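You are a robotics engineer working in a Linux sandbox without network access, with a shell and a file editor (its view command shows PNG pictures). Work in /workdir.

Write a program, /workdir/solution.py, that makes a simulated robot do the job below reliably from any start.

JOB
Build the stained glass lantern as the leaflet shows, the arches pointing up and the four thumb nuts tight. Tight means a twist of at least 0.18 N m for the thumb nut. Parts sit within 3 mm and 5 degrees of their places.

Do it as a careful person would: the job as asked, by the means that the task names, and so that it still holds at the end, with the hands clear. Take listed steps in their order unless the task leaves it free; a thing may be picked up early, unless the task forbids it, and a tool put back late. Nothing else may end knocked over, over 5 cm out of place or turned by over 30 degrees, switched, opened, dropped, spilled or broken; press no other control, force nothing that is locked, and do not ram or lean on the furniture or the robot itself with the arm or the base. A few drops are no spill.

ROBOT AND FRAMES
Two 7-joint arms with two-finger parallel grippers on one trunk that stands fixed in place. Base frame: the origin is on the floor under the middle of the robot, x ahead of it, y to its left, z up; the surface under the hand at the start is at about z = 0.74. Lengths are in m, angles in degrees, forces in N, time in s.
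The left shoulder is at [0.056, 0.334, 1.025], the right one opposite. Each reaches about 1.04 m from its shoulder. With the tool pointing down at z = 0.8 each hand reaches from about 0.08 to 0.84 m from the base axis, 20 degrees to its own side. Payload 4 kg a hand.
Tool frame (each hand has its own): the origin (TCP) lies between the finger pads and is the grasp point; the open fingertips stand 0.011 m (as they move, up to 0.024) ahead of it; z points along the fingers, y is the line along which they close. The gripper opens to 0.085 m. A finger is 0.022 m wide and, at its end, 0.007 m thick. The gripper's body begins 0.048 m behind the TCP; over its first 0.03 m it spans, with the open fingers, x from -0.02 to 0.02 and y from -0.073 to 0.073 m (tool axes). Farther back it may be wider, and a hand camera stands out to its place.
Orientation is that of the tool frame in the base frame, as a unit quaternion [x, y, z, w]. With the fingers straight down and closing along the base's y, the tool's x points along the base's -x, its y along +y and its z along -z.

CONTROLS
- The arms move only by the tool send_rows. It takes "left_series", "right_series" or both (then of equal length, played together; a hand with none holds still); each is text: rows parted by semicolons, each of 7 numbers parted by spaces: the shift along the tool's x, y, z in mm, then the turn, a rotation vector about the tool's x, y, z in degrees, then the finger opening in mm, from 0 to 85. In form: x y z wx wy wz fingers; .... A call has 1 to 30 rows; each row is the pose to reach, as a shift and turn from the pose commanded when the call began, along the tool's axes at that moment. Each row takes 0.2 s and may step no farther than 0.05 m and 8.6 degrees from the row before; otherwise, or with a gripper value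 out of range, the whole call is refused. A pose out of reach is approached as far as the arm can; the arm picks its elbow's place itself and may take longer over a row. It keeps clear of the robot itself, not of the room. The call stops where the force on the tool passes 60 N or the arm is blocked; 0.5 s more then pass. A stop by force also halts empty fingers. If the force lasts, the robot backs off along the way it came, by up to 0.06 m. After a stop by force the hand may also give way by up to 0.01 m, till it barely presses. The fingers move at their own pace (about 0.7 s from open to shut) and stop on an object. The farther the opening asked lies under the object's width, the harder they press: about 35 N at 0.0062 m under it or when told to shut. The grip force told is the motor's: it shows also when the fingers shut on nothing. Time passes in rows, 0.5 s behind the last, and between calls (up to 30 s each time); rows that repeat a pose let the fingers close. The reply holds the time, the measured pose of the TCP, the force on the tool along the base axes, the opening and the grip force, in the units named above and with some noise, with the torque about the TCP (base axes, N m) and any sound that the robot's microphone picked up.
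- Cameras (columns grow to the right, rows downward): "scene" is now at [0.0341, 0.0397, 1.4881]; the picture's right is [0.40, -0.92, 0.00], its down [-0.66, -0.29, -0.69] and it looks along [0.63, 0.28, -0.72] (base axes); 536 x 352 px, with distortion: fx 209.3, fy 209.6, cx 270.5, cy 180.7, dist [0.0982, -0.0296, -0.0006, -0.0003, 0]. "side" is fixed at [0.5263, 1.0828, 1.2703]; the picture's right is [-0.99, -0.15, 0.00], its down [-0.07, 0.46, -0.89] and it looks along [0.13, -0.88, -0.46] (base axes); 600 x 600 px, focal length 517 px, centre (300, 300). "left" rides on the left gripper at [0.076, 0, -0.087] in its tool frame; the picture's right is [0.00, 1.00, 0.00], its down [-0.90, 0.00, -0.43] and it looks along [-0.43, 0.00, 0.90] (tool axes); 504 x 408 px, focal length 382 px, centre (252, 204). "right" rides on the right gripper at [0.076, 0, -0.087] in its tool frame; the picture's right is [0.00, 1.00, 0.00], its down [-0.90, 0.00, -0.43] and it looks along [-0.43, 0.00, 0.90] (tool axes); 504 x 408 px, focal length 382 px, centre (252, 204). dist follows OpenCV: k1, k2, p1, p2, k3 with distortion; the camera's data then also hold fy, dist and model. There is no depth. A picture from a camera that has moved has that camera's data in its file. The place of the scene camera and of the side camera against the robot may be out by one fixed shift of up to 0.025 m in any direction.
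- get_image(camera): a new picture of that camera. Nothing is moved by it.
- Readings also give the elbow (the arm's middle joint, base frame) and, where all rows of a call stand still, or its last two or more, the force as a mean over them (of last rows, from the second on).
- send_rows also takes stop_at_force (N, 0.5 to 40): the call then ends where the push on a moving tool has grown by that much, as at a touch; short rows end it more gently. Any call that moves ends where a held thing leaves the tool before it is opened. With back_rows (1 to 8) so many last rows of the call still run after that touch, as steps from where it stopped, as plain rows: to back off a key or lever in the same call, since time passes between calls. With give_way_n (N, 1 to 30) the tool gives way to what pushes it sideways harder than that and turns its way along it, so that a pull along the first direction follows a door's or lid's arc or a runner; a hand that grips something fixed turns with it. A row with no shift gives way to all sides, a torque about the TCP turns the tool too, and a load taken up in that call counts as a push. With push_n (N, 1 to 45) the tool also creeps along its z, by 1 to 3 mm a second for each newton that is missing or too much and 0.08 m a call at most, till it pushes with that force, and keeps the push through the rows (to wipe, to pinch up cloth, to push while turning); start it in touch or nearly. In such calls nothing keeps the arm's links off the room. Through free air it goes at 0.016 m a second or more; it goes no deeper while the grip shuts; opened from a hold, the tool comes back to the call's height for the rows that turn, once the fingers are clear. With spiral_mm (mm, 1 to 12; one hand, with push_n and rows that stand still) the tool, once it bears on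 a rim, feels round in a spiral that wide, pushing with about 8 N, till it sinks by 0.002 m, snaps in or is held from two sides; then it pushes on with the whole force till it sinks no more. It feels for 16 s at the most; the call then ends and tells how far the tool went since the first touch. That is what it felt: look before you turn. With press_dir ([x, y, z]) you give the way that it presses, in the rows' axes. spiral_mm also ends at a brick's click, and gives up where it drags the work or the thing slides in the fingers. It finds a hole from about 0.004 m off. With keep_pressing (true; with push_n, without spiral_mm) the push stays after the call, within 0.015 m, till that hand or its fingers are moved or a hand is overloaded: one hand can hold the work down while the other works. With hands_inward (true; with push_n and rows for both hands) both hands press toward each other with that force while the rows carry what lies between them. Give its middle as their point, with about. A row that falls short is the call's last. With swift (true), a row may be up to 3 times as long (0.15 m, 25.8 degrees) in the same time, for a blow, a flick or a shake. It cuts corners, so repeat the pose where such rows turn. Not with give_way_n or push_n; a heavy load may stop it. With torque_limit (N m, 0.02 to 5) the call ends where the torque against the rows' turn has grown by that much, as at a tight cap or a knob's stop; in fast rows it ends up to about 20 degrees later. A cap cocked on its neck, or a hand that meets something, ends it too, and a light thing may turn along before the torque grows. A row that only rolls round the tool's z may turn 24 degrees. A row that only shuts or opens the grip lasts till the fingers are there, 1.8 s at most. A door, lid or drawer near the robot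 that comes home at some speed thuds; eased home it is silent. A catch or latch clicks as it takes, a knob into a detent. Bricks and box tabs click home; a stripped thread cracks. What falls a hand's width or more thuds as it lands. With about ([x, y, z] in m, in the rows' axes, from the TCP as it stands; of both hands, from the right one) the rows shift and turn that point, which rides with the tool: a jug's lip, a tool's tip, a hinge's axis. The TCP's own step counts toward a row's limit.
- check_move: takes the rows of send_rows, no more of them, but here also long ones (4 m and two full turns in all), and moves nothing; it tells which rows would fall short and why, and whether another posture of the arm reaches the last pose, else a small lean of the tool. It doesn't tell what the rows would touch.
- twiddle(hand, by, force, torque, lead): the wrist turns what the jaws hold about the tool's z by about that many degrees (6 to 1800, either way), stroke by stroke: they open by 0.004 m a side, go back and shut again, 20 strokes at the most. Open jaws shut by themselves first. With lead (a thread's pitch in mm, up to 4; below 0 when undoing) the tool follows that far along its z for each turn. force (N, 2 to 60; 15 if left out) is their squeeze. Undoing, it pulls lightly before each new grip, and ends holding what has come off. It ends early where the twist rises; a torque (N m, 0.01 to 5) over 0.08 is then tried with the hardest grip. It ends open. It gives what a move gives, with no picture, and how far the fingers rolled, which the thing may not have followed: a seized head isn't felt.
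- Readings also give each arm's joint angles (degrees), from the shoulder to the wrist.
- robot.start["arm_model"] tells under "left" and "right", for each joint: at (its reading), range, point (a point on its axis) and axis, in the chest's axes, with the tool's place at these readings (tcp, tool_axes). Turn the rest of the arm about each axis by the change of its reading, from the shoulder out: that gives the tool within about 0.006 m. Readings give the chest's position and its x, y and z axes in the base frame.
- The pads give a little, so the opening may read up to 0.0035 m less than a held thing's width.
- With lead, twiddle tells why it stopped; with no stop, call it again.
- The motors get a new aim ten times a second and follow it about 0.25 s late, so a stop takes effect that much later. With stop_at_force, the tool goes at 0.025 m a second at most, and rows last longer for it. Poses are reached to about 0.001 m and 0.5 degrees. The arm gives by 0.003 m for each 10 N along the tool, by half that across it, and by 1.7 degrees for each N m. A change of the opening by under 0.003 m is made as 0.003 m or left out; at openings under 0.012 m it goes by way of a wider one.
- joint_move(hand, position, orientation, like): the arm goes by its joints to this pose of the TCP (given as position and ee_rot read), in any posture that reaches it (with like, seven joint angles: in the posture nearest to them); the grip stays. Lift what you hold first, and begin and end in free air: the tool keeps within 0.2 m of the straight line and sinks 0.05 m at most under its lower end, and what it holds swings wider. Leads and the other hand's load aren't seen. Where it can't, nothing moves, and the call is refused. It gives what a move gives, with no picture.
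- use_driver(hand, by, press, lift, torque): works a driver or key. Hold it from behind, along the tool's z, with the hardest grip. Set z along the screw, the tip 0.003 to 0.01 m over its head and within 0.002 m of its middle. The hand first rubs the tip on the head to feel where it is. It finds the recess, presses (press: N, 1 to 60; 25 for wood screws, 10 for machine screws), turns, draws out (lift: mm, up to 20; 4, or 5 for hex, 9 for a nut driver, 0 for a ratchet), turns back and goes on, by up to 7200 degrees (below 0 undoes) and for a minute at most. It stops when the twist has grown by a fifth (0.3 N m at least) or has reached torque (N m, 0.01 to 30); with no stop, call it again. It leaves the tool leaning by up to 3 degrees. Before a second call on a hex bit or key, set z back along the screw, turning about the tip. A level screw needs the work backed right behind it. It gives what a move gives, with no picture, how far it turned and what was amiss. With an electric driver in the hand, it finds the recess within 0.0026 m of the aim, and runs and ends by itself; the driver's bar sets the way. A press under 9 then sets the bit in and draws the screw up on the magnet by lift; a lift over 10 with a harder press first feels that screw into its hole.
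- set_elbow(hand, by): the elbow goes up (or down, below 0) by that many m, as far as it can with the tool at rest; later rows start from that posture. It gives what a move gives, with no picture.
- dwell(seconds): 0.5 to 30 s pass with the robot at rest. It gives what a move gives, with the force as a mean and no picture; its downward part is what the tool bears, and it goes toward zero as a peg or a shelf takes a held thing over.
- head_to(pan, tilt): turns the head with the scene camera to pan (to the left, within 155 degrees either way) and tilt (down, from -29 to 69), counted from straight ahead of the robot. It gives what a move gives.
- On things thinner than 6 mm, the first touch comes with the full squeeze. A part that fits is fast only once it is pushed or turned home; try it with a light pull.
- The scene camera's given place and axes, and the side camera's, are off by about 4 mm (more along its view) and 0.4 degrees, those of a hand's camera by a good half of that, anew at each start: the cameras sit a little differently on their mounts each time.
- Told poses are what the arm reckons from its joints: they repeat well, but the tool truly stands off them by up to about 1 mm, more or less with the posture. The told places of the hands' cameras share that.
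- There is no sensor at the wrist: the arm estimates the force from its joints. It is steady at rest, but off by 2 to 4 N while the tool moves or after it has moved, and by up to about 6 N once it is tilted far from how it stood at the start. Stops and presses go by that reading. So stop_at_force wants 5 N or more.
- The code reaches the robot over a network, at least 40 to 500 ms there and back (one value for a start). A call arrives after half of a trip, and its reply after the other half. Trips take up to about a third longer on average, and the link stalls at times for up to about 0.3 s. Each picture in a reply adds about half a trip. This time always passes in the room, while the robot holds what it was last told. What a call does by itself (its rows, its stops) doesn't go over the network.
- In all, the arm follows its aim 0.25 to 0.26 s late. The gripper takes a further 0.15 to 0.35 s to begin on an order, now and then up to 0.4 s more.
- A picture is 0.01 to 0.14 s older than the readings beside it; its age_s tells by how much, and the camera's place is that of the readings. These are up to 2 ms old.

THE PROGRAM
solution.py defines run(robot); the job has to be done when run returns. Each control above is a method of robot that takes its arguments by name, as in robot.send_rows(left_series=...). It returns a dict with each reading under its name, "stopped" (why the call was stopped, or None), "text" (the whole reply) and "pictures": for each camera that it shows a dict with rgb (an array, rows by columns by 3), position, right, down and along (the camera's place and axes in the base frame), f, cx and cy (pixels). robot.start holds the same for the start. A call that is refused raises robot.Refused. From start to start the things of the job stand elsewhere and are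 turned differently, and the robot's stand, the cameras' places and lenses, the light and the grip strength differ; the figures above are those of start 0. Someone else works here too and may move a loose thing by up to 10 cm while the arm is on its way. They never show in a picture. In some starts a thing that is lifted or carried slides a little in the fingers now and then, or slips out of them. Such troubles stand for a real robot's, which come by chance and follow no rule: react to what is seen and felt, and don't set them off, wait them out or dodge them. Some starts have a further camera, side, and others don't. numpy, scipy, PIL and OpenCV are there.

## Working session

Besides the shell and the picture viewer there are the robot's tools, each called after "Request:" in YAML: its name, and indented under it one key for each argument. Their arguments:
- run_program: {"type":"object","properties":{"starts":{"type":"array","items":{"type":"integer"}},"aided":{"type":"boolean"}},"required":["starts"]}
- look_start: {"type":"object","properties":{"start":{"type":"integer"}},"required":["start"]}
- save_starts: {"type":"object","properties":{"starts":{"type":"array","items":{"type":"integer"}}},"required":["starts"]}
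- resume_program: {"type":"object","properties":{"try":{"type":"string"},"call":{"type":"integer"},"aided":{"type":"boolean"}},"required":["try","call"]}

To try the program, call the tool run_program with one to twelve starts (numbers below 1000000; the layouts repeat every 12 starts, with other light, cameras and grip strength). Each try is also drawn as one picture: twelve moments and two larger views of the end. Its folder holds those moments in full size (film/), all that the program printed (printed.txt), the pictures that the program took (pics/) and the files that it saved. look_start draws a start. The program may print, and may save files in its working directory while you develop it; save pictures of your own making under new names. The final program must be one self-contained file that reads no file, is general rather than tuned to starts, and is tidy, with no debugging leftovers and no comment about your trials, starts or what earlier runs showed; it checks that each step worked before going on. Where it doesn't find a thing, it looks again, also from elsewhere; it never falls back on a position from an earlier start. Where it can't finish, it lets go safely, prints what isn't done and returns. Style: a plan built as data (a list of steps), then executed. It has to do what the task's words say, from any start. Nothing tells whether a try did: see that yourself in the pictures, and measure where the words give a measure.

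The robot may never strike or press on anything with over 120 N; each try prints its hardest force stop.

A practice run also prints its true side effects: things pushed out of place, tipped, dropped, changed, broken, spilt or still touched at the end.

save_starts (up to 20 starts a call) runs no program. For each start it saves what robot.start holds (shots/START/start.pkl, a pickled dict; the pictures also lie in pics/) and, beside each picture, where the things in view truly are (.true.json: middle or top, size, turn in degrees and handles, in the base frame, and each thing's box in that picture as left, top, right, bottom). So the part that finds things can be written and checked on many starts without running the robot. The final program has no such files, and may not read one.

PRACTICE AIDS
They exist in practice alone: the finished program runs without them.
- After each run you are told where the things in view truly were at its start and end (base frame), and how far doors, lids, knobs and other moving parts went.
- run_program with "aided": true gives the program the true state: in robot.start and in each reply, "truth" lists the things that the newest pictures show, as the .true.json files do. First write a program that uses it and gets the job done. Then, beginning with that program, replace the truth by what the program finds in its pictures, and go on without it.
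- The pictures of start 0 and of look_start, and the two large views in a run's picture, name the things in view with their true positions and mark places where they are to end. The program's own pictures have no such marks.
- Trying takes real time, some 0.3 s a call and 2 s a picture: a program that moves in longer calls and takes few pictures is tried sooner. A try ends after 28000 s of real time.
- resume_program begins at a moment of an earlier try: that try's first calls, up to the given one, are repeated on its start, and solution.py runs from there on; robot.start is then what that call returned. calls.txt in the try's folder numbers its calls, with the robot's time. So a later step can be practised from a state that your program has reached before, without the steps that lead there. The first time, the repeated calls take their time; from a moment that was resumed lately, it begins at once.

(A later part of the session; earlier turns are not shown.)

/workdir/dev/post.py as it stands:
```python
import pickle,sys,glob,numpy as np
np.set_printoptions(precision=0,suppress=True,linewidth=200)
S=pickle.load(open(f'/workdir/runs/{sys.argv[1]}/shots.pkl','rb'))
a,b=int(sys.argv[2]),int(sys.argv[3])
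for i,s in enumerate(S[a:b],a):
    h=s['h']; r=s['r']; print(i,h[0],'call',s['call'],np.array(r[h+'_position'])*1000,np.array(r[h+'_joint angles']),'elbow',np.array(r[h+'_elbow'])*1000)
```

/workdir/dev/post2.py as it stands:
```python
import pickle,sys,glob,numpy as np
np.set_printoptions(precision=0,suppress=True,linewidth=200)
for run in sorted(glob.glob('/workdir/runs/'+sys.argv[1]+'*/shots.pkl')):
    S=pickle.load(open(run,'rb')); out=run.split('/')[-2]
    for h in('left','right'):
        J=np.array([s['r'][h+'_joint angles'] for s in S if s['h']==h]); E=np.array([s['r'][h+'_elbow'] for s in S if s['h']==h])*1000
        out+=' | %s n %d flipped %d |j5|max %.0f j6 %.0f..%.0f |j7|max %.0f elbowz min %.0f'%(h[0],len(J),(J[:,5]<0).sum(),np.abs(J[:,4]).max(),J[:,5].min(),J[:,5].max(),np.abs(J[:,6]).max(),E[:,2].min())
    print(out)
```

```bash
cd /workdir && grep -c joint_move runs/021*/log.txt; grep -h joint_move runs/021*/log.txt | head -30; python3 dev/post.py 021_start72 0 20; python3 dev/post2.py 021
```

```text
runs/021_start72/log.txt:0
runs/021_start73/log.txt:0
runs/021_start74/log.txt:0
runs/021_start75/log.txt:0
runs/021_start76/log.txt:0
runs/021_start77/log.txt:0
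runs/021_start78/log.txt:1
runs/021_start79/log.txt:0
runs/021_start80/log.txt:0
runs/021_start81/log.txt:0
runs/021_start82/log.txt:0
runs/021_start83/log.txt:0
   >> joint_move None [-23.3, 10.1, 7.9, 85.5, -1.6, 84.4, 31.1] t 1673.9
0 l call 3 [ 479.  219. 1089.] [133.   3. 119. 105.   5.  52. -17.] elbow [  53.  301. 1445.]
1 r call 4 [ 480. -300. 1090.] [ 11.  -2.   5. 106.   3.  51.  -7.] elbow [  46. -338. 1445.]
2 l call 6 [ 599.  219. 1089.] [148. -18. 119.  96.  39.  49. -43.] elbow [ 175.  385. 1426.]
3 r call 7 [ 600. -300. 1090.] [10. 10.  6. 97.  2. 40. -5.] elbow [ 132. -323. 1439.]
4 l call 9 [ 720.  219. 1089.] [159. -30. 129.  85.  55.  44. -49.] elbow [ 258.  388. 1392.]
5 r call 10 [ 720. -300. 1089.] [ 7. 22.  6. 86. -0. 30. -3.] elbow [ 215. -315. 1416.]
6 l call 12 [ 719.  479. 1090.] [122. -37. 114.  83.  44.  40. -14.] elbow [ 205.  535. 1363.]
7 r call 13 [ 720.  -39. 1089.] [ 43.  34.  20.  68.  12.  43. -36.] elbow [ 234. -173. 1374.]
8 l call 15 [ 600.  478. 1090.] [105. -28. 102.  94.  33.  48.  -8.] elbow [ 122.  516. 1397.]
9 r call 16 [ 600.  -40. 1089.] [ 50.  23.  19.  80.  13.  51. -40.] elbow [ 170. -205. 1411.]
10 l call 18 [ 479.  479. 1089.] [ 78. -24.  81. 103.  24.  57.  -2.] elbow [  37.  493. 1412.]
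11 r call 19 [ 480.  -39. 1089.] [ 58.  14.  17.  88.  14.  60. -47.] elbow [ 119. -245. 1433.]
12 l call 22 [603. 162. 960.] [165. -60.  99.  68.  58.  94.  91.] elbow [ 411.  409. 1243.]
13 l call 24 [656. 140. 959.] [175. -60. 113.  50.  53.  94.  37.] elbow [ 420.  346. 1242.]
14 l call 26 [702. 182. 959.] [175. -69.  94.  36.  74. 105. -20.] elbow [ 450.  349. 1183.]
15 l call 28 [685. 242. 960.] [165. -66.  97.  48.  67. 101. -86.] elbow [ 431.  417. 1205.]
16 l call 30 [622. 251. 959.] [ 156.  -58.  102.   68.   56.   92. -159.] elbow [ 390.  459. 1252.]
17 l call 32 [758. 374. 963.] [165. -69.  97.  23.  76. 102. -13.] elbow [ 441.  420. 1179.]
18 l call 34 [675. 328. 960.] [154. -68.  87.  54.  74. 104. 100.] elbow [ 416.  487. 1185.]
19 l call 37 [670. 409. 960.] [ 150.  -55.  122.   54.   44.   89. -153.] elbow [ 364.  486. 1270.]
021_start72 | l n 23 flipped 0 |j5|max 86 j6 40..105 |j7|max 159 elbowz min 1072 | r n 9 flipped 0 |j5|max 63 j6 28..60 |j7|max 113 elbowz min 1191
021_start73 | l n 22 flipped 0 |j5|max 90 j6 41..100 |j7|max 148 elbowz min 1154 | r n 9 flipped 0 |j5|max 42 j6 15..61 |j7|max 101 elbowz min 1188
021_start74 | l n 231 flipped 0 |j5|max 99 j6 25..112 |j7|max 147 elbowz min 1117 | r n 6 flipped 0 |j5|max 16 j6 30..59 |j7|max 39 elbowz min 1364
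021_start75 | l n 155 flipped 0 |j5|max 70 j6 14..107 |j7|max 133 elbowz min 1174 | r n 41 flipped 0 |j5|max 68 j6 10..108 |j7|max 125 elbowz min 1143
021_start76 | l n 107 flipped 0 |j5|max 56 j6 33..104 |j7|max 133 elbowz min 1206 | r n 48 flipped 0 |j5|max 92 j6 32..110 |j7|max 114 elbowz min 1107
021_start77 | l n 93 flipped 0 |j5|max 66 j6 39..107 |j7|max 150 elbowz min 1149 | r n 6 flipped 0 |j5|max 23 j6 30..61 |j7|max 51 elbowz min 1377
021_start78 | l n 148 flipped 0 |j5|max 94 j6 2..108 |j7|max 142 elbowz min 1152 | r n 45 flipped 0 |j5|max 124 j6 31..108 |j7|max 123 elbowz min 1051
021_start79 | l n 128 flipped 0 |j5|max 80 j6 32..111 |j7|max 125 elbowz min 1147 | r n 9 flipped 0 |j5|max 55 j6 27..70 |j7|max 94 elbowz min 1201
021_start80 | l n 61 flipped 0 |j5|max 55 j6 35..102 |j7|max 140 elbowz min 1161 | r n 93 flipped 0 |j5|max 86 j6 33..110 |j7|max 132 elbowz min 1118
021_start81 | l n 73 flipped 0 |j5|max 65 j6 34..106 |j7|max 135 elbowz min 1188 | r n 60 flipped 0 |j5|max 88 j6 32..109 |j7|max 119 elbowz min 1111
021_start82 | l n 79 flipped 0 |j5|max 63 j6 34..105 |j7|max 122 elbowz min 1173 | r n 51 flipped 0 |j5|max 86 j6 30..107 |j7|max 121 elbowz min 1095
021_start83 | l n 117 flipped 0 |j5|max 72 j6 33..108 |j7|max 130 elbowz min 1150 | r n 23 flipped 0 |j5|max 70 j6 29..101 |j7|max 123 elbowz min 1138
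```

```bash
cd /workdir && grep -n -m1 -A46 "mount green pane" runs/021_start77/log.txt | cut -c1-200; grep -n "align\|lower\|feel_for" runs/021_start77/log.txt | tail -24 | cut -c1-170; grep -h "~~" runs/021*/log.txt | cut -c1-150 | sed 's/call.*//' | sort | uniq -c | sort -rn | head
```

```text
122:* mount green pane | call 179 v 65 t 374.6
123-   fit v65 pane rack 0.88 n 899 d [-0.04 -0.   -0.08  0.    0.   -0.07] at [691.33 319.44 739.87  -0.    -0.    83.3 ]
124-   fit v65 green pane 0.90 n 198 d [ 0.18  0.09 -0.02  0.02 -0.07  0.18] at [768.97 310.44 745.93   0.02  -0.07  83.49]
125-   fit v66 pane rack 0.85 n 661 d [-0.26  0.17 -0.17 -0.    0.   -0.08] at [691.07 319.61 739.79  -0.    -0.    83.22]
126-   fit v66 green pane 0.95 n 198 d [-0.03 -0.17 -0.   -0.16  0.02 -0.03] at [768.67 310.33 745.93  -0.14  -0.05  83.38]
127-   take ('left', 'tilt 2 roll 85 bend 80 spare 27 gap 4.1', array([-0.5,  0.7,  0.8]), array([ -8.8,  71.3, -48.2,  32.6,  45.4,  83.7, -98.4]), 'call', 186)
128-   fit v67 green pane 0.93 n 189 d [ 0.11  0.07  0.96 -0.05 -0.07 -0.02] at [645.41 276.65 888.44  -0.2    0.08   6.75]
129-   see_load ('slide', array([-0.27, -0.15, -0.86, -0.05,  0.07,  0.02]))
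130-   fit v67 base 0.85 n 1904 d [-0.78 -0.16  0.08  0.    0.    0.11] at [658.36 171.34 739.83   0.     0.     7.02]
131-   fit v68 base 0.84 n 1563 d [ 0.55 -0.18 -0.02  0.    0.   -0.06] at [658.91 171.16 739.98   0.     0.     6.97]
132-   fit v68 post 1.00 n 40 d [-0.02  0.26  0.    0.01  0.    1.59] at [607.61 211.53 752.98   0.01   0.     8.55]
133-   fit v68 post 0.91 n 260 d [-0.46 -0.12 -0.11  0.01  0.03  0.29] at [698.48 222.24 752.87   0.     0.03   7.26]
134-   fit v69 base 0.90 n 1557 d [ 0.06  0.08  0.13  0.    0.   -0.05] at [658.97 171.24 740.13   0.     0.     6.92]
135-   fit v69 post 0.95 n 39 d [-0.02  0.2   0.    0.01  0.    1.19] at [607.71 211.58 753.13   0.01   0.     8.11]
136-   fit v69 post 0.88 n 253 d [-0.55 -0.01 -0.08 -0.    0.03 -0.58] at [698.49 222.37 753.05  -0.     0.03   6.34]
137-   align (array([-0.44,  0.07,  0.34, -0.13, -0.4 , -0.17]), 'spare 81', array([-0.7, -0.5, -0.7]), 'call', 194)
138-   lower ('11.0 went 5.40', 'F', array([-0.8, -0.9, -0.1]), 'stopped in row 11 (left hand): the force on the tool changed by as much as was asked; the ')
139-   ~~ {'the left tool went since the first touch': [-0.0007, -0.0018, -0.0008]} call 196
140-   feel_for_hole ('went 0.90', 'F', array([-1.5,  0.3,  6.6]), None, " [0.142, -0.341, 1.437]\nleft joints allow a turn about the tool's z of: [230.0, -150.0]\nthe left tool went since the first t
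141-   >> send_rows stopped in row 4 (left hand): the force on the tool changed by as much as was asked; the commanded pose now lies on the row's line, as far along as the tool got | t 427.3 call 197 
142-   lower ('103.0 went 1.10', 'F', array([-1.1, -0.3,  0.2]), 'stopped in row 4 (left hand): the force on the tool changed by as much as was asked; the c')
143-   >> send_rows stopped in row 5 (left hand): the force on the tool changed by as much as was asked; the commanded pose now lies on the row's line, as far along as the tool got | t 429.1 call 198 
144-   lower ('101.9 went 0.10', 'F', array([-2.3,  0.7,  1.4]), 'stopped in row 5 (left hand): the force on the tool changed by as much as was asked; the c')
145-   >> send_rows stopped in row 6 (left hand): the force on the tool changed by as much as was asked; the commanded pose now lies on the row's line, as far along as the tool got | t 431.0 call 199 
146-   lower ('101.8 went 0.80', 'F', array([-2.9,  0. ,  2.2]), 'stopped in row 6 (left hand): the force on the tool changed by as much as was asked; the c')
147-!! TROUBLE in mount : the green pane does not go in | call 200 v 70
148-* free_hands | call 200 v 70 t 432.5
149-* mount green pane | call 200 v 70 t 432.5
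150-   fit v70 green pane 0.87 n 191 d [ 0.19 -0.    1.24  0.01  2.08  0.01] at [650.54 277.4  888.77   0.4   -2.48   6.73]
151-   see_load ('slide', array([ 3.3 , -0.14, -2.06, -0.04, -2.02,  0.  ]))
152-   fit v70 base 0.85 n 1903 d [-0.29 -0.26 -0.44  0.    0.   -0.08] at [658.68 170.98 739.69   0.     0.     6.84]
153-   fit v71 base 0.88 n 1575 d [ 0.05  0.45 -0.02  0.    0.    0.06] at [658.73 171.43 739.98   0.     0.     6.9 ]
154-   fit v71 post 0.80 n 50 d [-0.1  -0.01  0.05 -0.01 -0.   -0.46] at [607.45 211.54 753.03  -0.01  -0.     6.44]
155-   fit v71 post 0.89 n 257 d [-0.39 -0.1  -0.11 -0.    0.03  0.29] at [698.44 222.47 752.87  -0.     0.03   7.19]
156-   fit v72 base 0.90 n 1558 d [ 0.23 -0.07  0.03  0.    0.   -0.02] at [658.96 171.36 740.03   0.     0.     6.88]
157-   fit v72 post 0.71 n 41 d [-0.   -0.06  0.   -0.01 -0.   -0.32] at [607.79 211.44 753.03  -0.01  -0.     6.56]
158-   fit v72 post 0.88 n 255 d [-0.39 -0.09 -0.1   0.01  0.03  0.21] at [698.69 222.43 752.93   0.01   0.03   7.09]
159-   align (array([-0.23,  0.22,  0.17,  0.03, -0.19, -0.09]), 'spare 69', array([-1.8,  0. ,  0.3]), 'call', 207)
160-   lower ('11.0 went 7.30', 'F', array([-1.7, -0.1,  4.8]), '')
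161-   >> send_rows stopped in row 4 (left hand): the force on the tool changed by as much as was asked; the commanded pose now lies on the row's line, as far along as the tool got | t 446.6 call 209 
162-   lower ('101.9 went 2.00', 'F', array([-1.8,  0.2,  0.6]), 'stopped in row 4 (left hand): the force on the tool changed by as much as was asked; the c')
163-   >> send_rows stopped in row 5 (left hand): the force on the tool changed by as much as was asked; the commanded pose now lies on the row's line, as far along as the tool got | t 448.4 call 210 
164-   lower ('99.9 went 0.20', 'F', array([-1.7,  0.2,  0.6]), 'stopped in row 5 (left hand): the force on the tool changed by as much as was asked; the c')
165-   >> send_rows stopped in row 6 (left hand): the force on the tool changed by as much as was asked; the commanded pose now lies on the row's line, as far along as the tool got | t 450.4 call 211 
166-   lower ('99.7 went 0.60', 'F', array([-2.9, -0.7,  1. ]), 'stopped in row 6 (left hand): the force on the tool changed by as much as was asked; the c')
167-!! TROUBLE in mount : the green pane does not go in | call 212 v 73
168-* free_hands | call 212 v 73 t 451.9
206:   lower ('99.2 went 0.50', 'F', array([-0.5,  0.3,  1.7]), 'stopped in row 4 (left hand): the force on the tool changed by as much as was asked; the c')
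208:   lower ('98.7 went 0.30', 'F', array([-2. ,  1.3,  2.8]), 'stopped in row 5 (left hand): the force on the tool changed by as much as was asked; the c')
210:   lower ('98.4 went 0.70', 'F', array([-1.3, -0.2,  1.2]), 'stopped in row 6 (left hand): the force on the tool changed by as much as was asked; the c')
224:   align (array([-0.15, -0.53,  0.15, -0.2 , -0.16,  0.1 ]), 'spare 51', array([-1.3, -0.5,  0.1]), 'call', 245)
225:   lower ('11.0 went 10.30', 'F', array([-1.1, -0.3,  1.7]), '')
227:   lower ('98.9 went 0.40', 'F', array([-0.1, -0.4,  1.6]), 'stopped in row 4 (left hand): the force on the tool changed by as much as was asked; the c')
229:   lower ('98.5 went 0.50', 'F', array([-1.7, -0.6,  1.2]), 'stopped in row 5 (left hand): the force on the tool changed by as much as was asked; the c')
231:   lower ('98.0 went 0.70', 'F', array([-2.3, -1. ,  1.9]), 'stopped in row 6 (left hand): the force on the tool changed by as much as was asked; the c')
254:   align (array([ 0.09, -0.4 , -0.13, -0.09, -0.03, -0.01]), 'spare 45', array([-0.8, -1.1, -0.4]), 'call', 263)
255:   lower ('11.0 went 10.40', 'F', array([-0.7, -0.7,  1.1]), '')
257:   lower ('98.5 went 0.40', 'F', array([-0.9, -0.3,  0.2]), 'stopped in row 4 (left hand): the force on the tool changed by as much as was asked; the c')
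259:   lower ('98.1 went 0.70', 'F', array([-3. , -0.7,  0.8]), 'stopped in row 5 (left hand): the force on the tool changed by as much as was asked; the c')
261:   lower ('97.4 went 0.70', 'F', array([-3.7, -0.6,  1.9]), 'stopped in row 6 (left hand): the force on the tool changed by as much as was asked; the c')
278:   align (array([-0.1 ,  0.05, -0.34, -0.02, -0.48, -0.04]), 'spare 41', array([-0.1, -0.1, -0.9]), 'call', 277)
279:   lower ('11.0 went 10.70', 'F', array([-1.1, -0.6,  0.3]), '')
281:   lower ('98.0 went 1.50', 'F', array([ 0. , -0.8,  1.2]), 'stopped in row 4 (left hand): the force on the tool changed by as much as was asked; the c')
283:   lower ('96.5 went 0.20', 'F', array([-2.6, -0.8,  0.9]), 'stopped in row 5 (left hand): the force on the tool changed by as much as was asked; the c')
285:   lower ('96.3 went 1.40', 'F', array([-3.3, -0.3,  0.9]), 'stopped in row 6 (left hand): the force on the tool changed by as much as was asked; the c')
305:   align (array([-0.01, -0.11,  0.34, -0.07,  0.06,  0.21]), 'spare 31', array([-1.2, -0.2, -0.1]), 'call', 293)
306:   lower ('11.0 went 11.20', 'F', array([-0.4, -0.7,  0. ]), '')
308:   lower ('98.1 went 2.30', 'F', array([ 0.3, -0.6, -0.1]), 'stopped in row 4 (left hand): the force on the tool changed by as much as was asked; the c')
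310:   lower ('95.8 went -0.10', 'F', array([-1.7, -1.1,  1.4]), 'stopped in row 4 (left hand): the force on the tool changed by as much as was asked; the c')
312:   lower ('95.9 went 1.20', 'F', array([-3.3, -0.2,  1.4]), 'stopped in row 6 (left hand): the force on the tool changed by as much as was asked; the c')
320:   lower ('22.0 went 22.50', 'F', array([-1.2,  2.2,  0.5]), '')
      5    ~~ {'heard': 'thud'} 
      1    ~~ {'the left tool went since the first touch': [-0.0007, -0.0018, -0.0008]} 
```

```bash
cd /workdir && for s in 74 75; do grep -B9 -A5 "crown plate is not seen" runs/021_start$s/log.txt | cut -c1-200; done; grep -B12 -A8 "slid too far" runs/021_start75/log.txt | cut -c1-200
```

```text
   take ('left', 'tilt 0 roll 19 bend 49 spare 158 gap 56.8', array([0.5, 2.6, 0.4]), array([ -8.3,  53.9,  18.1,  77.4, -18.8,  51.4,  -5.3]), 'call', 321)
   fit v107 crown plate 0.83 n 303 d [ 0.43  0.01 -0.4   0.08 -0.13  0.06] at [602.94 212.16 896.72   0.     0.31 -80.45]
   best v107 crown plate 0.83 d [ 0.45  0.02 -0.39  0.1  -0.15  0.06]
   see_load ('slide', array([ 0.22,  0.26,  0.65, -0.03,  0.15, -0.06]))
   align (array([-0.11, -0.21, -0.  ,  0.16,  0.17, -0.24]), 'spare 150', array([-1.7,  2.2, -2.9]), 'call', 329)
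   lower ('11.0 went 11.10', 'F', array([-0.9,  1.1, -1.8]), '')
   lower ('4.9 went 3.60', 'F', array([-0.7,  1.5,  2. ]), '')
   fit v110 base 0.86 n 611 d [-0.12 -0.23 -0.55  0.    0.   -0.13] at [603.72 211.03 739.45   0.     0.     9.66]
   fit v110 crown plate 0.70 n 430 d [ 2.18 -1.55  3.6  -0.18 -0.05  0.01] at [605.9  209.48 866.05  -0.18  -0.05   9.67]
!! TROUBLE in mount : the crown plate is not seen in its seat | call 335 v 111
* free_hands | call 335 v 111 t 715.0
* find_again crown plate | call 335 v 111 t 715.0
   search ('crown plate', True, 'v111-115', 'mid', array([603.7 , 210.98, 872.15]), 'lean 0 low 123.0', 'in', 'base', '')
   search ('crown plate', True, 'v116-120', 'mid', array([603.67, 210.87, 871.94]), 'lean 0 low 122.7', 'in', 'base', '')
* mount crown plate | call 355 v 121 t 763.9
   take ('left', 'tilt 0 roll 6 bend 42 spare 215 gap 56.7', array([-0.6, -1.8,  0.5]), array([-32.7,  49.6, -21.8,  91. ,  24. ,  44.1, -24.6]), 'call', 378)
   fit v124 crown plate 0.81 n 292 d [ 0.54 -0.03 -0.52 -0.02  0.18 -0.09] at [602.35 151.27 899.17  -0.18  -0.12 -56.73]
   best v124 crown plate 0.80 d [ 0.57 -0.04 -0.5  -0.04  0.13 -0.1 ]
   see_load ('slide', array([ 0.6 ,  0.63,  0.21,  0.12, -0.14,  0.09]))
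   align (array([-0.16, -0.32,  0.06, -0.23, -0.11, -0.09]), 'spare 129', array([-0.2,  0.9, -2.9]), 'call', 390)
   lower ('11.0 went 10.80', 'F', array([ 0.8, -1.2, -3.1]), '')
   lower ('5.3 went 4.30', 'F', array([ 1.1, -0.6, -0.7]), '')
   fit v129 base 0.78 n 603 d [-0.08  0.26 -0.19  0.    0.   -0.12] at [ 602.13  150.77  739.81    0.      0.   -147.13]
   fit v129 crown plate 0.65 n 424 d [ 3.02 -0.7   3.97  0.09 -0.02 -0.06] at [ 605.15  150.07  866.78    0.09   -0.02 -147.19]
!! TROUBLE in mount : the crown plate is not seen in its seat | call 396 v 130
* free_hands | call 396 v 130 t 841.1
* find_again crown plate | call 396 v 130 t 841.1
   seek ('base', np.True_, array([ 601.08,  150.83,  739.81,   -0.  ,   -0.  , -147.09]))
   search ('crown plate', True, 'v130-134', 'mid', array([602.08, 150.48, 872.04]), 'lean 0 low 123.0', 'in', 'base', '')
   search ('crown plate', True, 'v135-139', 'mid', array([602.14, 150.61, 872.1 ]), 'lean 0 low 123.1', 'in', 'base', '')
   fit v21 candle 1.00 n 48 d [ 0.29  0.57  1.04  0.   -0.   -0.  ] at [ 912.26 -113.2   741.04    0.      0.      0.  ]
   take ('right', 'tilt 30 roll 0 bend 48 spare 17 gap 37.5', array([-0.2,  0.5, -0.1]), array([ 17.6,  77. ,  18.6,  26.6, -22.7,  48. ,   7.9]), 'call', 46)
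* set_down right | call 47 v 22 t 112.2
   fit v22 candle 0.97 n 35 d [ 0.87 -0.69  0.77 -0.01 -0.36 -0.02] at [ 434.58 -131.33  768.04   -0.37    0.13   60.03]
   see_load ('slide', array([ 0.73,  0.9 , -1.1 , -0.1 ,  0.35,  0.02]))
   lower ('22.0 went 19.80', 'F', array([ 1.,  0., -1.]), 'stopped in row 16 (right hand): the force on the tool changed by as much as was asked; the')
   fit v23 candle 0.86 n 108 d [ 1.63 -0.67  0.11  0.    0.   -0.  ] at [ 437.63 -132.67  740.11    0.      0.     60.  ]
   fit v24 candle 0.63 n 109 d [-0.21  0.63  0.1   0.    0.   -0.  ] at [ 437.41 -132.04  740.1     0.      0.     60.  ]
   take ('left', 'tilt 0 roll 21 bend 55 spare 131 gap 38.1', array([-0.7, -0.2,  0.4]), array([ 34.2,  59.2, -34.9,  71.4,  34.7,  59.4, -43. ]), 'call', 62)
   fit v25 candle 0.46 n 108 d [ 0.16  0.32  0.32  0.04  2.44 -0.  ] at [601.24 149.76 889.28  -2.02  -1.14  32.81]
   best v25 candle 0.66 d [  0.99  -0.06  36.08   0.05 -23.89   0.21]
   see_load ('slide', array([  0.13,  14.88, -32.44,  23.89,  -0.05,  -0.21]))
!! TROUBLE in mount : the candle has slid too far in the fingers | call 65 v 26
* free_hands | call 65 v 26 t 154.9
* mount candle | call 65 v 26 t 154.9
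* set_down left | call 65 v 26 t 154.9
   fit v26 candle 0.63 n 94 d [-0.01 -0.01  0.15 -0.02 -0.52 -0.  ] at [443.44 100.45 768.18   0.58   0.32  14.74]
   best v26 candle 0.66 d [ 0.03 -0.06  2.6   0.09 -0.73 -0.38]
   see_load ('slide', array([  0.12,  15.61, -32.43,  24.41,  -0.03,  -0.2 ]))
   lower ('22.0 went 21.60', 'F', array([-0.9,  0.2,  0.7]), '')
   fit v27 candle 0.92 n 108 d [ 6.46 -9.69  0.27  0.    0.   -0.  ] at [450.46  90.31 740.27   0.     0.    14.81]
```

```bash
cd /workdir && ls && wc -l src/*.py && cat build.sh && cat src/a_head.py src/d_arm.py
```

```text
build.sh
dev
pics
runs
shots
solution.py
src
src_013
src_014
src_016
start0
tr.py
v
  104 src/a_head.py
  230 src/b_shapes.py
  418 src/c_vision.py
  224 src/d_arm.py
  190 src/e_bench.py
  241 src/e_holds.py
  483 src/f_skills.py
   64 src/g_plan.py
 1954 total
#!/bin/sh
cd /workdir
if [ "$1" = final ]; then cat src/*.py > solution.py; else cat src/*.py dev/hook.py > solution.py; fi
python3 -c "import ast;ast.parse(open('solution.py').read())" && wc -l solution.py
"""Build the stained glass lantern with two arms, guided by the hand cameras.

Lengths are in mm and angles in degrees. A pose is a 4 x 4 matrix in the base frame of the robot.
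Every part has its origin in the middle of its underside, with z up.
"""

import heapq
import itertools
from dataclasses import dataclass, field, replace
from functools import cached_property, lru_cache

import cv2
import numpy as np
from scipy.optimize import linear_sum_assignment
from scipy.spatial import ConvexHull, cKDTree
from scipy.spatial.transform import Rotation


class Trouble(Exception):
    """A step did not work out; it may be tried again."""


class DeadEnd(Trouble):
    """A step cannot be done."""


# ---------------------------------------------------------------- poses

UP = np.array([0.0, 0.0, 1.0])
DOWNWARD = np.diag([-1.0, 1.0, -1.0, 1.0])


def shift(x=0.0, y=0.0, z=0.0):
    pose = np.eye(4)
    pose[:3, 3] = x, y, z
    return pose


def turn(x=0.0, y=0.0, z=0.0):
    """The turn by a rotation vector."""
    pose = np.eye(4)
    pose[:3, :3] = Rotation.from_rotvec([x, y, z], degrees=True).as_matrix()
    return pose


def placed(x, y, z, yaw=0.0):
    return shift(x, y, z) @ turn(z=yaw)


def inverse(pose):
    return np.linalg.inv(pose)


def moved(pose, points):
    return np.asarray(points, float) @ pose[:3, :3].T + pose[:3, 3]


def turn_of(pose):
    return Rotation.from_matrix(pose[:3, :3]).as_rotvec(degrees=True)


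def turned_about(pose, pivot, rotation):
    return shift(*pivot) @ turn(*rotation) @ shift(*-np.asarray(pivot)) @ pose


def steps_between(start, goal, largest_turn):
    change = inverse(start) @ goal
    count = int(norm(turn_of(change)) / largest_turn) + 1
    return [start @ shift(*t * change[:3, 3]) @ turn(*t * turn_of(change)) for t in np.arange(1, count + 1) / count]


def heading(vector):
    return np.degrees(np.arctan2(vector[1], vector[0]))


def wrapped(angle, period=360.0):
    return (angle + period / 2) % period - period / 2


def norm(vector):
    return float(np.linalg.norm(vector))


def unit(vectors):
    return vectors / (np.linalg.norm(vectors, axis=-1, keepdims=True) + 1e-9)


def angle_between(one, other):
    return float(np.degrees(np.arctan2(norm(np.cross(one, other)), np.dot(one, other))))


def swing_and_yaw(pose):
    """Splits a pose into the lean of its z axis from upright (a rotation vector) and a yaw."""
    swing = unit(np.cross(UP, pose[:3, 2])) * lean_of(pose)
    return swing, heading((turn(*-swing) @ pose)[:3, 0])


def lean_of(pose):
    return float(np.degrees(np.arctan2(np.hypot(*pose[:2, 2]), pose[2, 2])))


def tool_pose(place, yaw, tilt=0.0):
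    """The hand points down, its camera looks toward yaw; tilt swings the fingertips that way."""
    return placed(*place, yaw) @ turn(y=-tilt) @ DOWNWARD


# ---------------------------------------------------------------- the arms

HAND_CAMERA = (76, 0, -87)
EASY_POSTURE = [0, 15, 0, 90, 0, 80, 0]
STROKE_END = 105.0


class Arm:
    """One arm with its gripper and hand camera."""

    def __init__(self, rig, name):
        self.rig, self.name = rig, name
        start = rig.robot.start
        model = start["arm_model"][name]
        joints = np.array(model["point"]) * 1000
        self.shoulder = joints[1] @ np.array(start["chest axes"]) + np.array(start["chest position"]) * 1000
        self.upper_arm, self.forearm = norm(joints[3] - joints[1]), norm(joints[5] - joints[3])
        self.hand_length = norm(np.array(model["tcp"]) * 1000 - joints[5])
        self.roll_sign = np.sign(np.dot(model["axis"][6], model["tool_axes"][2]))
        self.side = np.sign(self.shoulder[1])
        self.parking = tool_pose((400, 520 * self.side, 1100), 180)
        self.offset, camera = np.zeros(3), camera_pose(start["pictures"][name])
        self.offset = camera[:3, 3] - moved(self.pose, HAND_CAMERA)
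        self.mount, self.mount_error = inverse(self.pose) @ camera, np.eye(4)
        self.aim, self.opening = self.pose, 85.0
        self.calibrated = False
        self.load, self.hold, self.grip = None, None, None

    def reading(self, what):
        return np.array(self.rig.reading[f"{self.name}_{what}"], float)

    @property
    def pose(self):
        """The pose of the tool, shifted so that it agrees with the told place of the camera."""
        pose = shift(*self.reading("position") * 1000 + self.offset)
        pose[:3, :3] = Rotation.from_quat(self.reading("ee_rot")).as_matrix()
        return pose

    @property
    def gap(self):
        return round(float(self.reading("finger_gap")) * 1000, 1)

    @property
    def joint_roll(self):
        return -self.roll_sign * self.reading("joint angles")[6]

    @property
    def twisted(self):
        """Whether the wrist is about to flip over, or has done so."""
        angles = self.reading("joint angles")
        return abs(angles[4]) > 100 or angles[5] < 5

    def wrist(self, pose):
        return pose[:3, 3] - self.hand_length * pose[:3, 2]

    def spare_reach(self, pose):
        return self.upper_arm + self.forearm - norm(self.wrist(pose) - self.shoulder)

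    def distance(self, places):
        return np.linalg.norm(np.asarray(places)[..., :2] - self.shoulder[:2], axis=-1)

    def bearing(self, place):
        return heading(np.asarray(place)[:2] - self.shoulder[:2])

    def roll(self, pose):
        """About how far the last joint stands from the middle of its range in this pose."""
        return wrapped(swing_and_yaw(pose @ DOWNWARD)[1] - self.bearing(self.wrist(pose)) - 180)

    def bend(self, pose):
        """About how far the wrist is bent in this pose, with the elbow up; below 0 if it is bent upward."""
        way = self.wrist(pose) - self.shoulder
        length, sideways = norm(way), unit(np.cross(UP, way))
        cosine = (length ** 2 + self.forearm ** 2 - self.upper_arm ** 2) / (2 * length * self.forearm)
        forearm = moved(turn(*sideways * np.degrees(np.arccos(np.clip(cosine, -1, 1)))), way)
        return np.copysign(angle_between(forearm, pose[:3, 2]), np.cross(forearm, pose[:3, 2]) @ sideways)

    def within_reach(self, pose, spare=12.0, pivot=None):
        """The pose, leaned toward the shoulder about the pivot or the TCP as far as is needed to reach it."""
        pivot = pose[:3, 3] if pivot is None else pivot
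        axis = unit(np.cross(pivot - self.shoulder, UP))
        for lean in np.arange(0, 60, 0.5):
            leaned = turned_about(pose, pivot, axis * lean)
            if self.spare_reach(leaned) >= spare:
                break
        return leaned

    def line(self, start, goal, step=45.0, swing_step=6.5, start_roll=None):
        """Poses along a straight line; the hand turns the way round that its last joint allows."""
        (swing0, yaw0), (swing1, _) = swing_and_yaw(start @ DOWNWARD), swing_and_yaw(goal @ DOWNWARD)
        roll0 = self.roll(start)
        if start_roll is not None:
            roll0 = start_roll + wrapped(roll0 - start_roll)
        yaw_change = self.roll(goal) - roll0 + wrapped(self.bearing(self.wrist(goal)) - self.bearing(self.wrist(start)))
        way = goal[:3, 3] - start[:3, 3]
        count = int(np.ceil(max(norm(way) / step, (abs(yaw_change) + norm(swing1 - swing0)) / swing_step, 1)))
        return [shift(*start[:3, 3] + t * way) @ turn(*swing0 + t * (swing1 - swing0)) @ turn(z=yaw0 + t * yaw_change)
                @ DOWNWARD for t in np.arange(1, count + 1) / count]

    def route(self, goals, **pace):
        """Poses from the present aim through all the goals."""
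        poses, last, roll = [], self.aim, self.joint_roll
        for goal in goals:
            poses += self.line(last, goal, start_roll=roll, **pace)
            last, roll = goal, None
        return poses

    def go(self, *goals, step=40.0, **options):
        """Moves straight through the goals, expecting to meet nothing."""
        poses = [self.aim]
        for pose in self.route(goals, step=step):
            poses += steps_between(poses[-1], self.within_reach(pose, 2.0), 8.0)
        stopped = self.rig.play({self: poses[1:] + poses[-1:] * 2}, **options)
        if stopped:
            raise Trouble(f"the {self.name} arm was stopped: {stopped}")

    def creep(self, *goals):
        self.go(*goals, step=20.0, stop_at_force=12)
        if norm(self.pose[:3, 3] - goals[-1][:3, 3]) > 4:
            raise Trouble(f"the {self.name} arm falls short")

    def unwind(self, goal):
        """Goes to the goal by the joints, into an easy posture."""
        self.rig.call("joint_move", hand=self.name, position=list((goal[:3, 3] - self.offset) / 1000),
                      orientation=list(Rotation.from_matrix(goal[:3, :3]).as_quat()), like=EASY_POSTURE)
        self.aim = self.pose

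    def lower(self, depth, step=1.2, force=7.0):
        """Goes down by depth, or till something is met. Tells how far it went."""
        goal, start = shift(z=-depth) @ self.aim, self.pose[2, 3]
        self.rig.play({self: self.route([goal, goal], step=step)}, free=False, stop_at_force=force)
        self.check_load()
        return start - self.pose[2, 3]

    def feel_for_hole(self):
        """Presses the load down lightly and moves it round in a spiral till it sinks. Tells how far it sank."""
        start = self.pose[2, 3]
        self.rig.play({self: [self.aim] * 3}, free=False, push_n=9, spiral_mm=3, press_dir=list(-self.aim[2, :3]))
        self.aim = self.pose
        self.check_load()
        return start - self.pose[2, 3]

    def stroke(self, axis, angle, step, torque):
        """Shuts the fingers and turns clockwise round an upright axis. Tells whether the twist rose by torque."""
        self.opening = 0.0
        poses = [turned_about(shift(z=-THREAD_PITCH * turned / 360) @ self.aim, axis, -turned * UP)
                 for turned in np.arange(0, min(angle, self.joint_roll + STROKE_END), step)]
        stopped = self.rig.play({self: [self.aim, *poses[1:]]}, free=False, torque_limit=torque)
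        self.check_load()
        if stopped and "torque" not in stopped:
            raise Trouble(f"the {self.name} arm was stopped: {stopped}")
        return bool(stopped)

    def roll_back(self, place):
        """Opens the fingers a little and rolls the hand back for a new stroke, ending upright at the place."""
        self.opening = self.hold.width + 9
        angles = np.linspace(0, self.joint_roll - STROKE_END, int(abs(self.joint_roll - STROKE_END) / 22) + 2)
        poses = [self.aim @ turn(z=angle) for angle in angles]
        self.rig.play({self: poses + [tool_pose(place, swing_and_yaw(poses[-1] @ DOWNWARD)[1])] * 2})

    def holds(self):
        return abs(self.gap - self.hold.width) < min(3.5, 0.5 * self.hold.width)

    def check_load(self):
        if self.load and not self.holds():
            raise Trouble(f"the {self.load.name} is not between the fingers")

    def set_opening(self, opening):
        self.opening = opening
        self.rig.play({self: [self.aim]}, free=False)

    def look(self):
        view = View(self.rig.robot.get_image(camera=self.name)["pictures"][self.name], self)
        if self.load:
            self.load.move_to(view.tool @ inverse(self.grip))
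        return view


class Rig:
    """The robot: its two arms and their latest readings."""

    def __init__(self, robot):
        self.robot, self.reading = robot, robot.start
        self.arms = [Arm(self, "left"), Arm(self, "right")]

    def other(self, arm):
        return self.arms[1 - self.arms.index(arm)]

    def call(self, control, **arguments):
        try:
            self.reading = getattr(self.robot, control)(**arguments)
        except self.robot.Refused as refusal:
            raise Trouble(f"the robot refused a move: {refusal}") from refusal
        return self.reading["stopped"]

    def play(self, routes, free=True, **options):
        """Plays a list of poses for one arm or each. Free moves end in free air, where a reading tells the aim."""
        count = max(len(poses) for poses in routes.values())
        routes = {arm: poses + poses[-1:] * (count - len(poses)) for arm, poses in routes.items()}
        for first in range(0, count, 30):
            series = {f"{arm.name}_series": self.rows(arm, poses[first:first + 30]) for arm, poses in routes.items()}
            stopped = self.call("send_rows", **series, **options)
            for arm, poses in routes.items():
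                arm.aim = arm.pose if stopped else poses[first:first + 30][-1]
            if stopped:
                return stopped
        if free:
            for arm in routes:
                error = inverse(arm.aim) @ arm.pose
                share = 0.35 if norm(error[:3, 3]) < 1.5 and norm(turn_of(error)) < 1.0 else 1.0
                arm.aim = arm.aim @ shift(*error[:3, 3] * share) @ turn(*turn_of(error) * share)
        return None

    @staticmethod
    def rows(arm, poses):
        steps = [inverse(arm.aim) @ pose for pose in poses]
        turns = [turn_of(step) for step in steps]
        for i in range(1, len(turns)):
            other_way = turns[i] * (1 - 360 / max(norm(turns[i]), 1e-9))
            if norm(other_way - turns[i - 1]) < norm(turns[i] - turns[i - 1]):
                turns[i] = other_way
        return ";".join(" ".join(f"{value:.3f}" for value in (*step[:3, 3], *rotation, arm.opening))
                        for step, rotation in zip(steps, turns))
```

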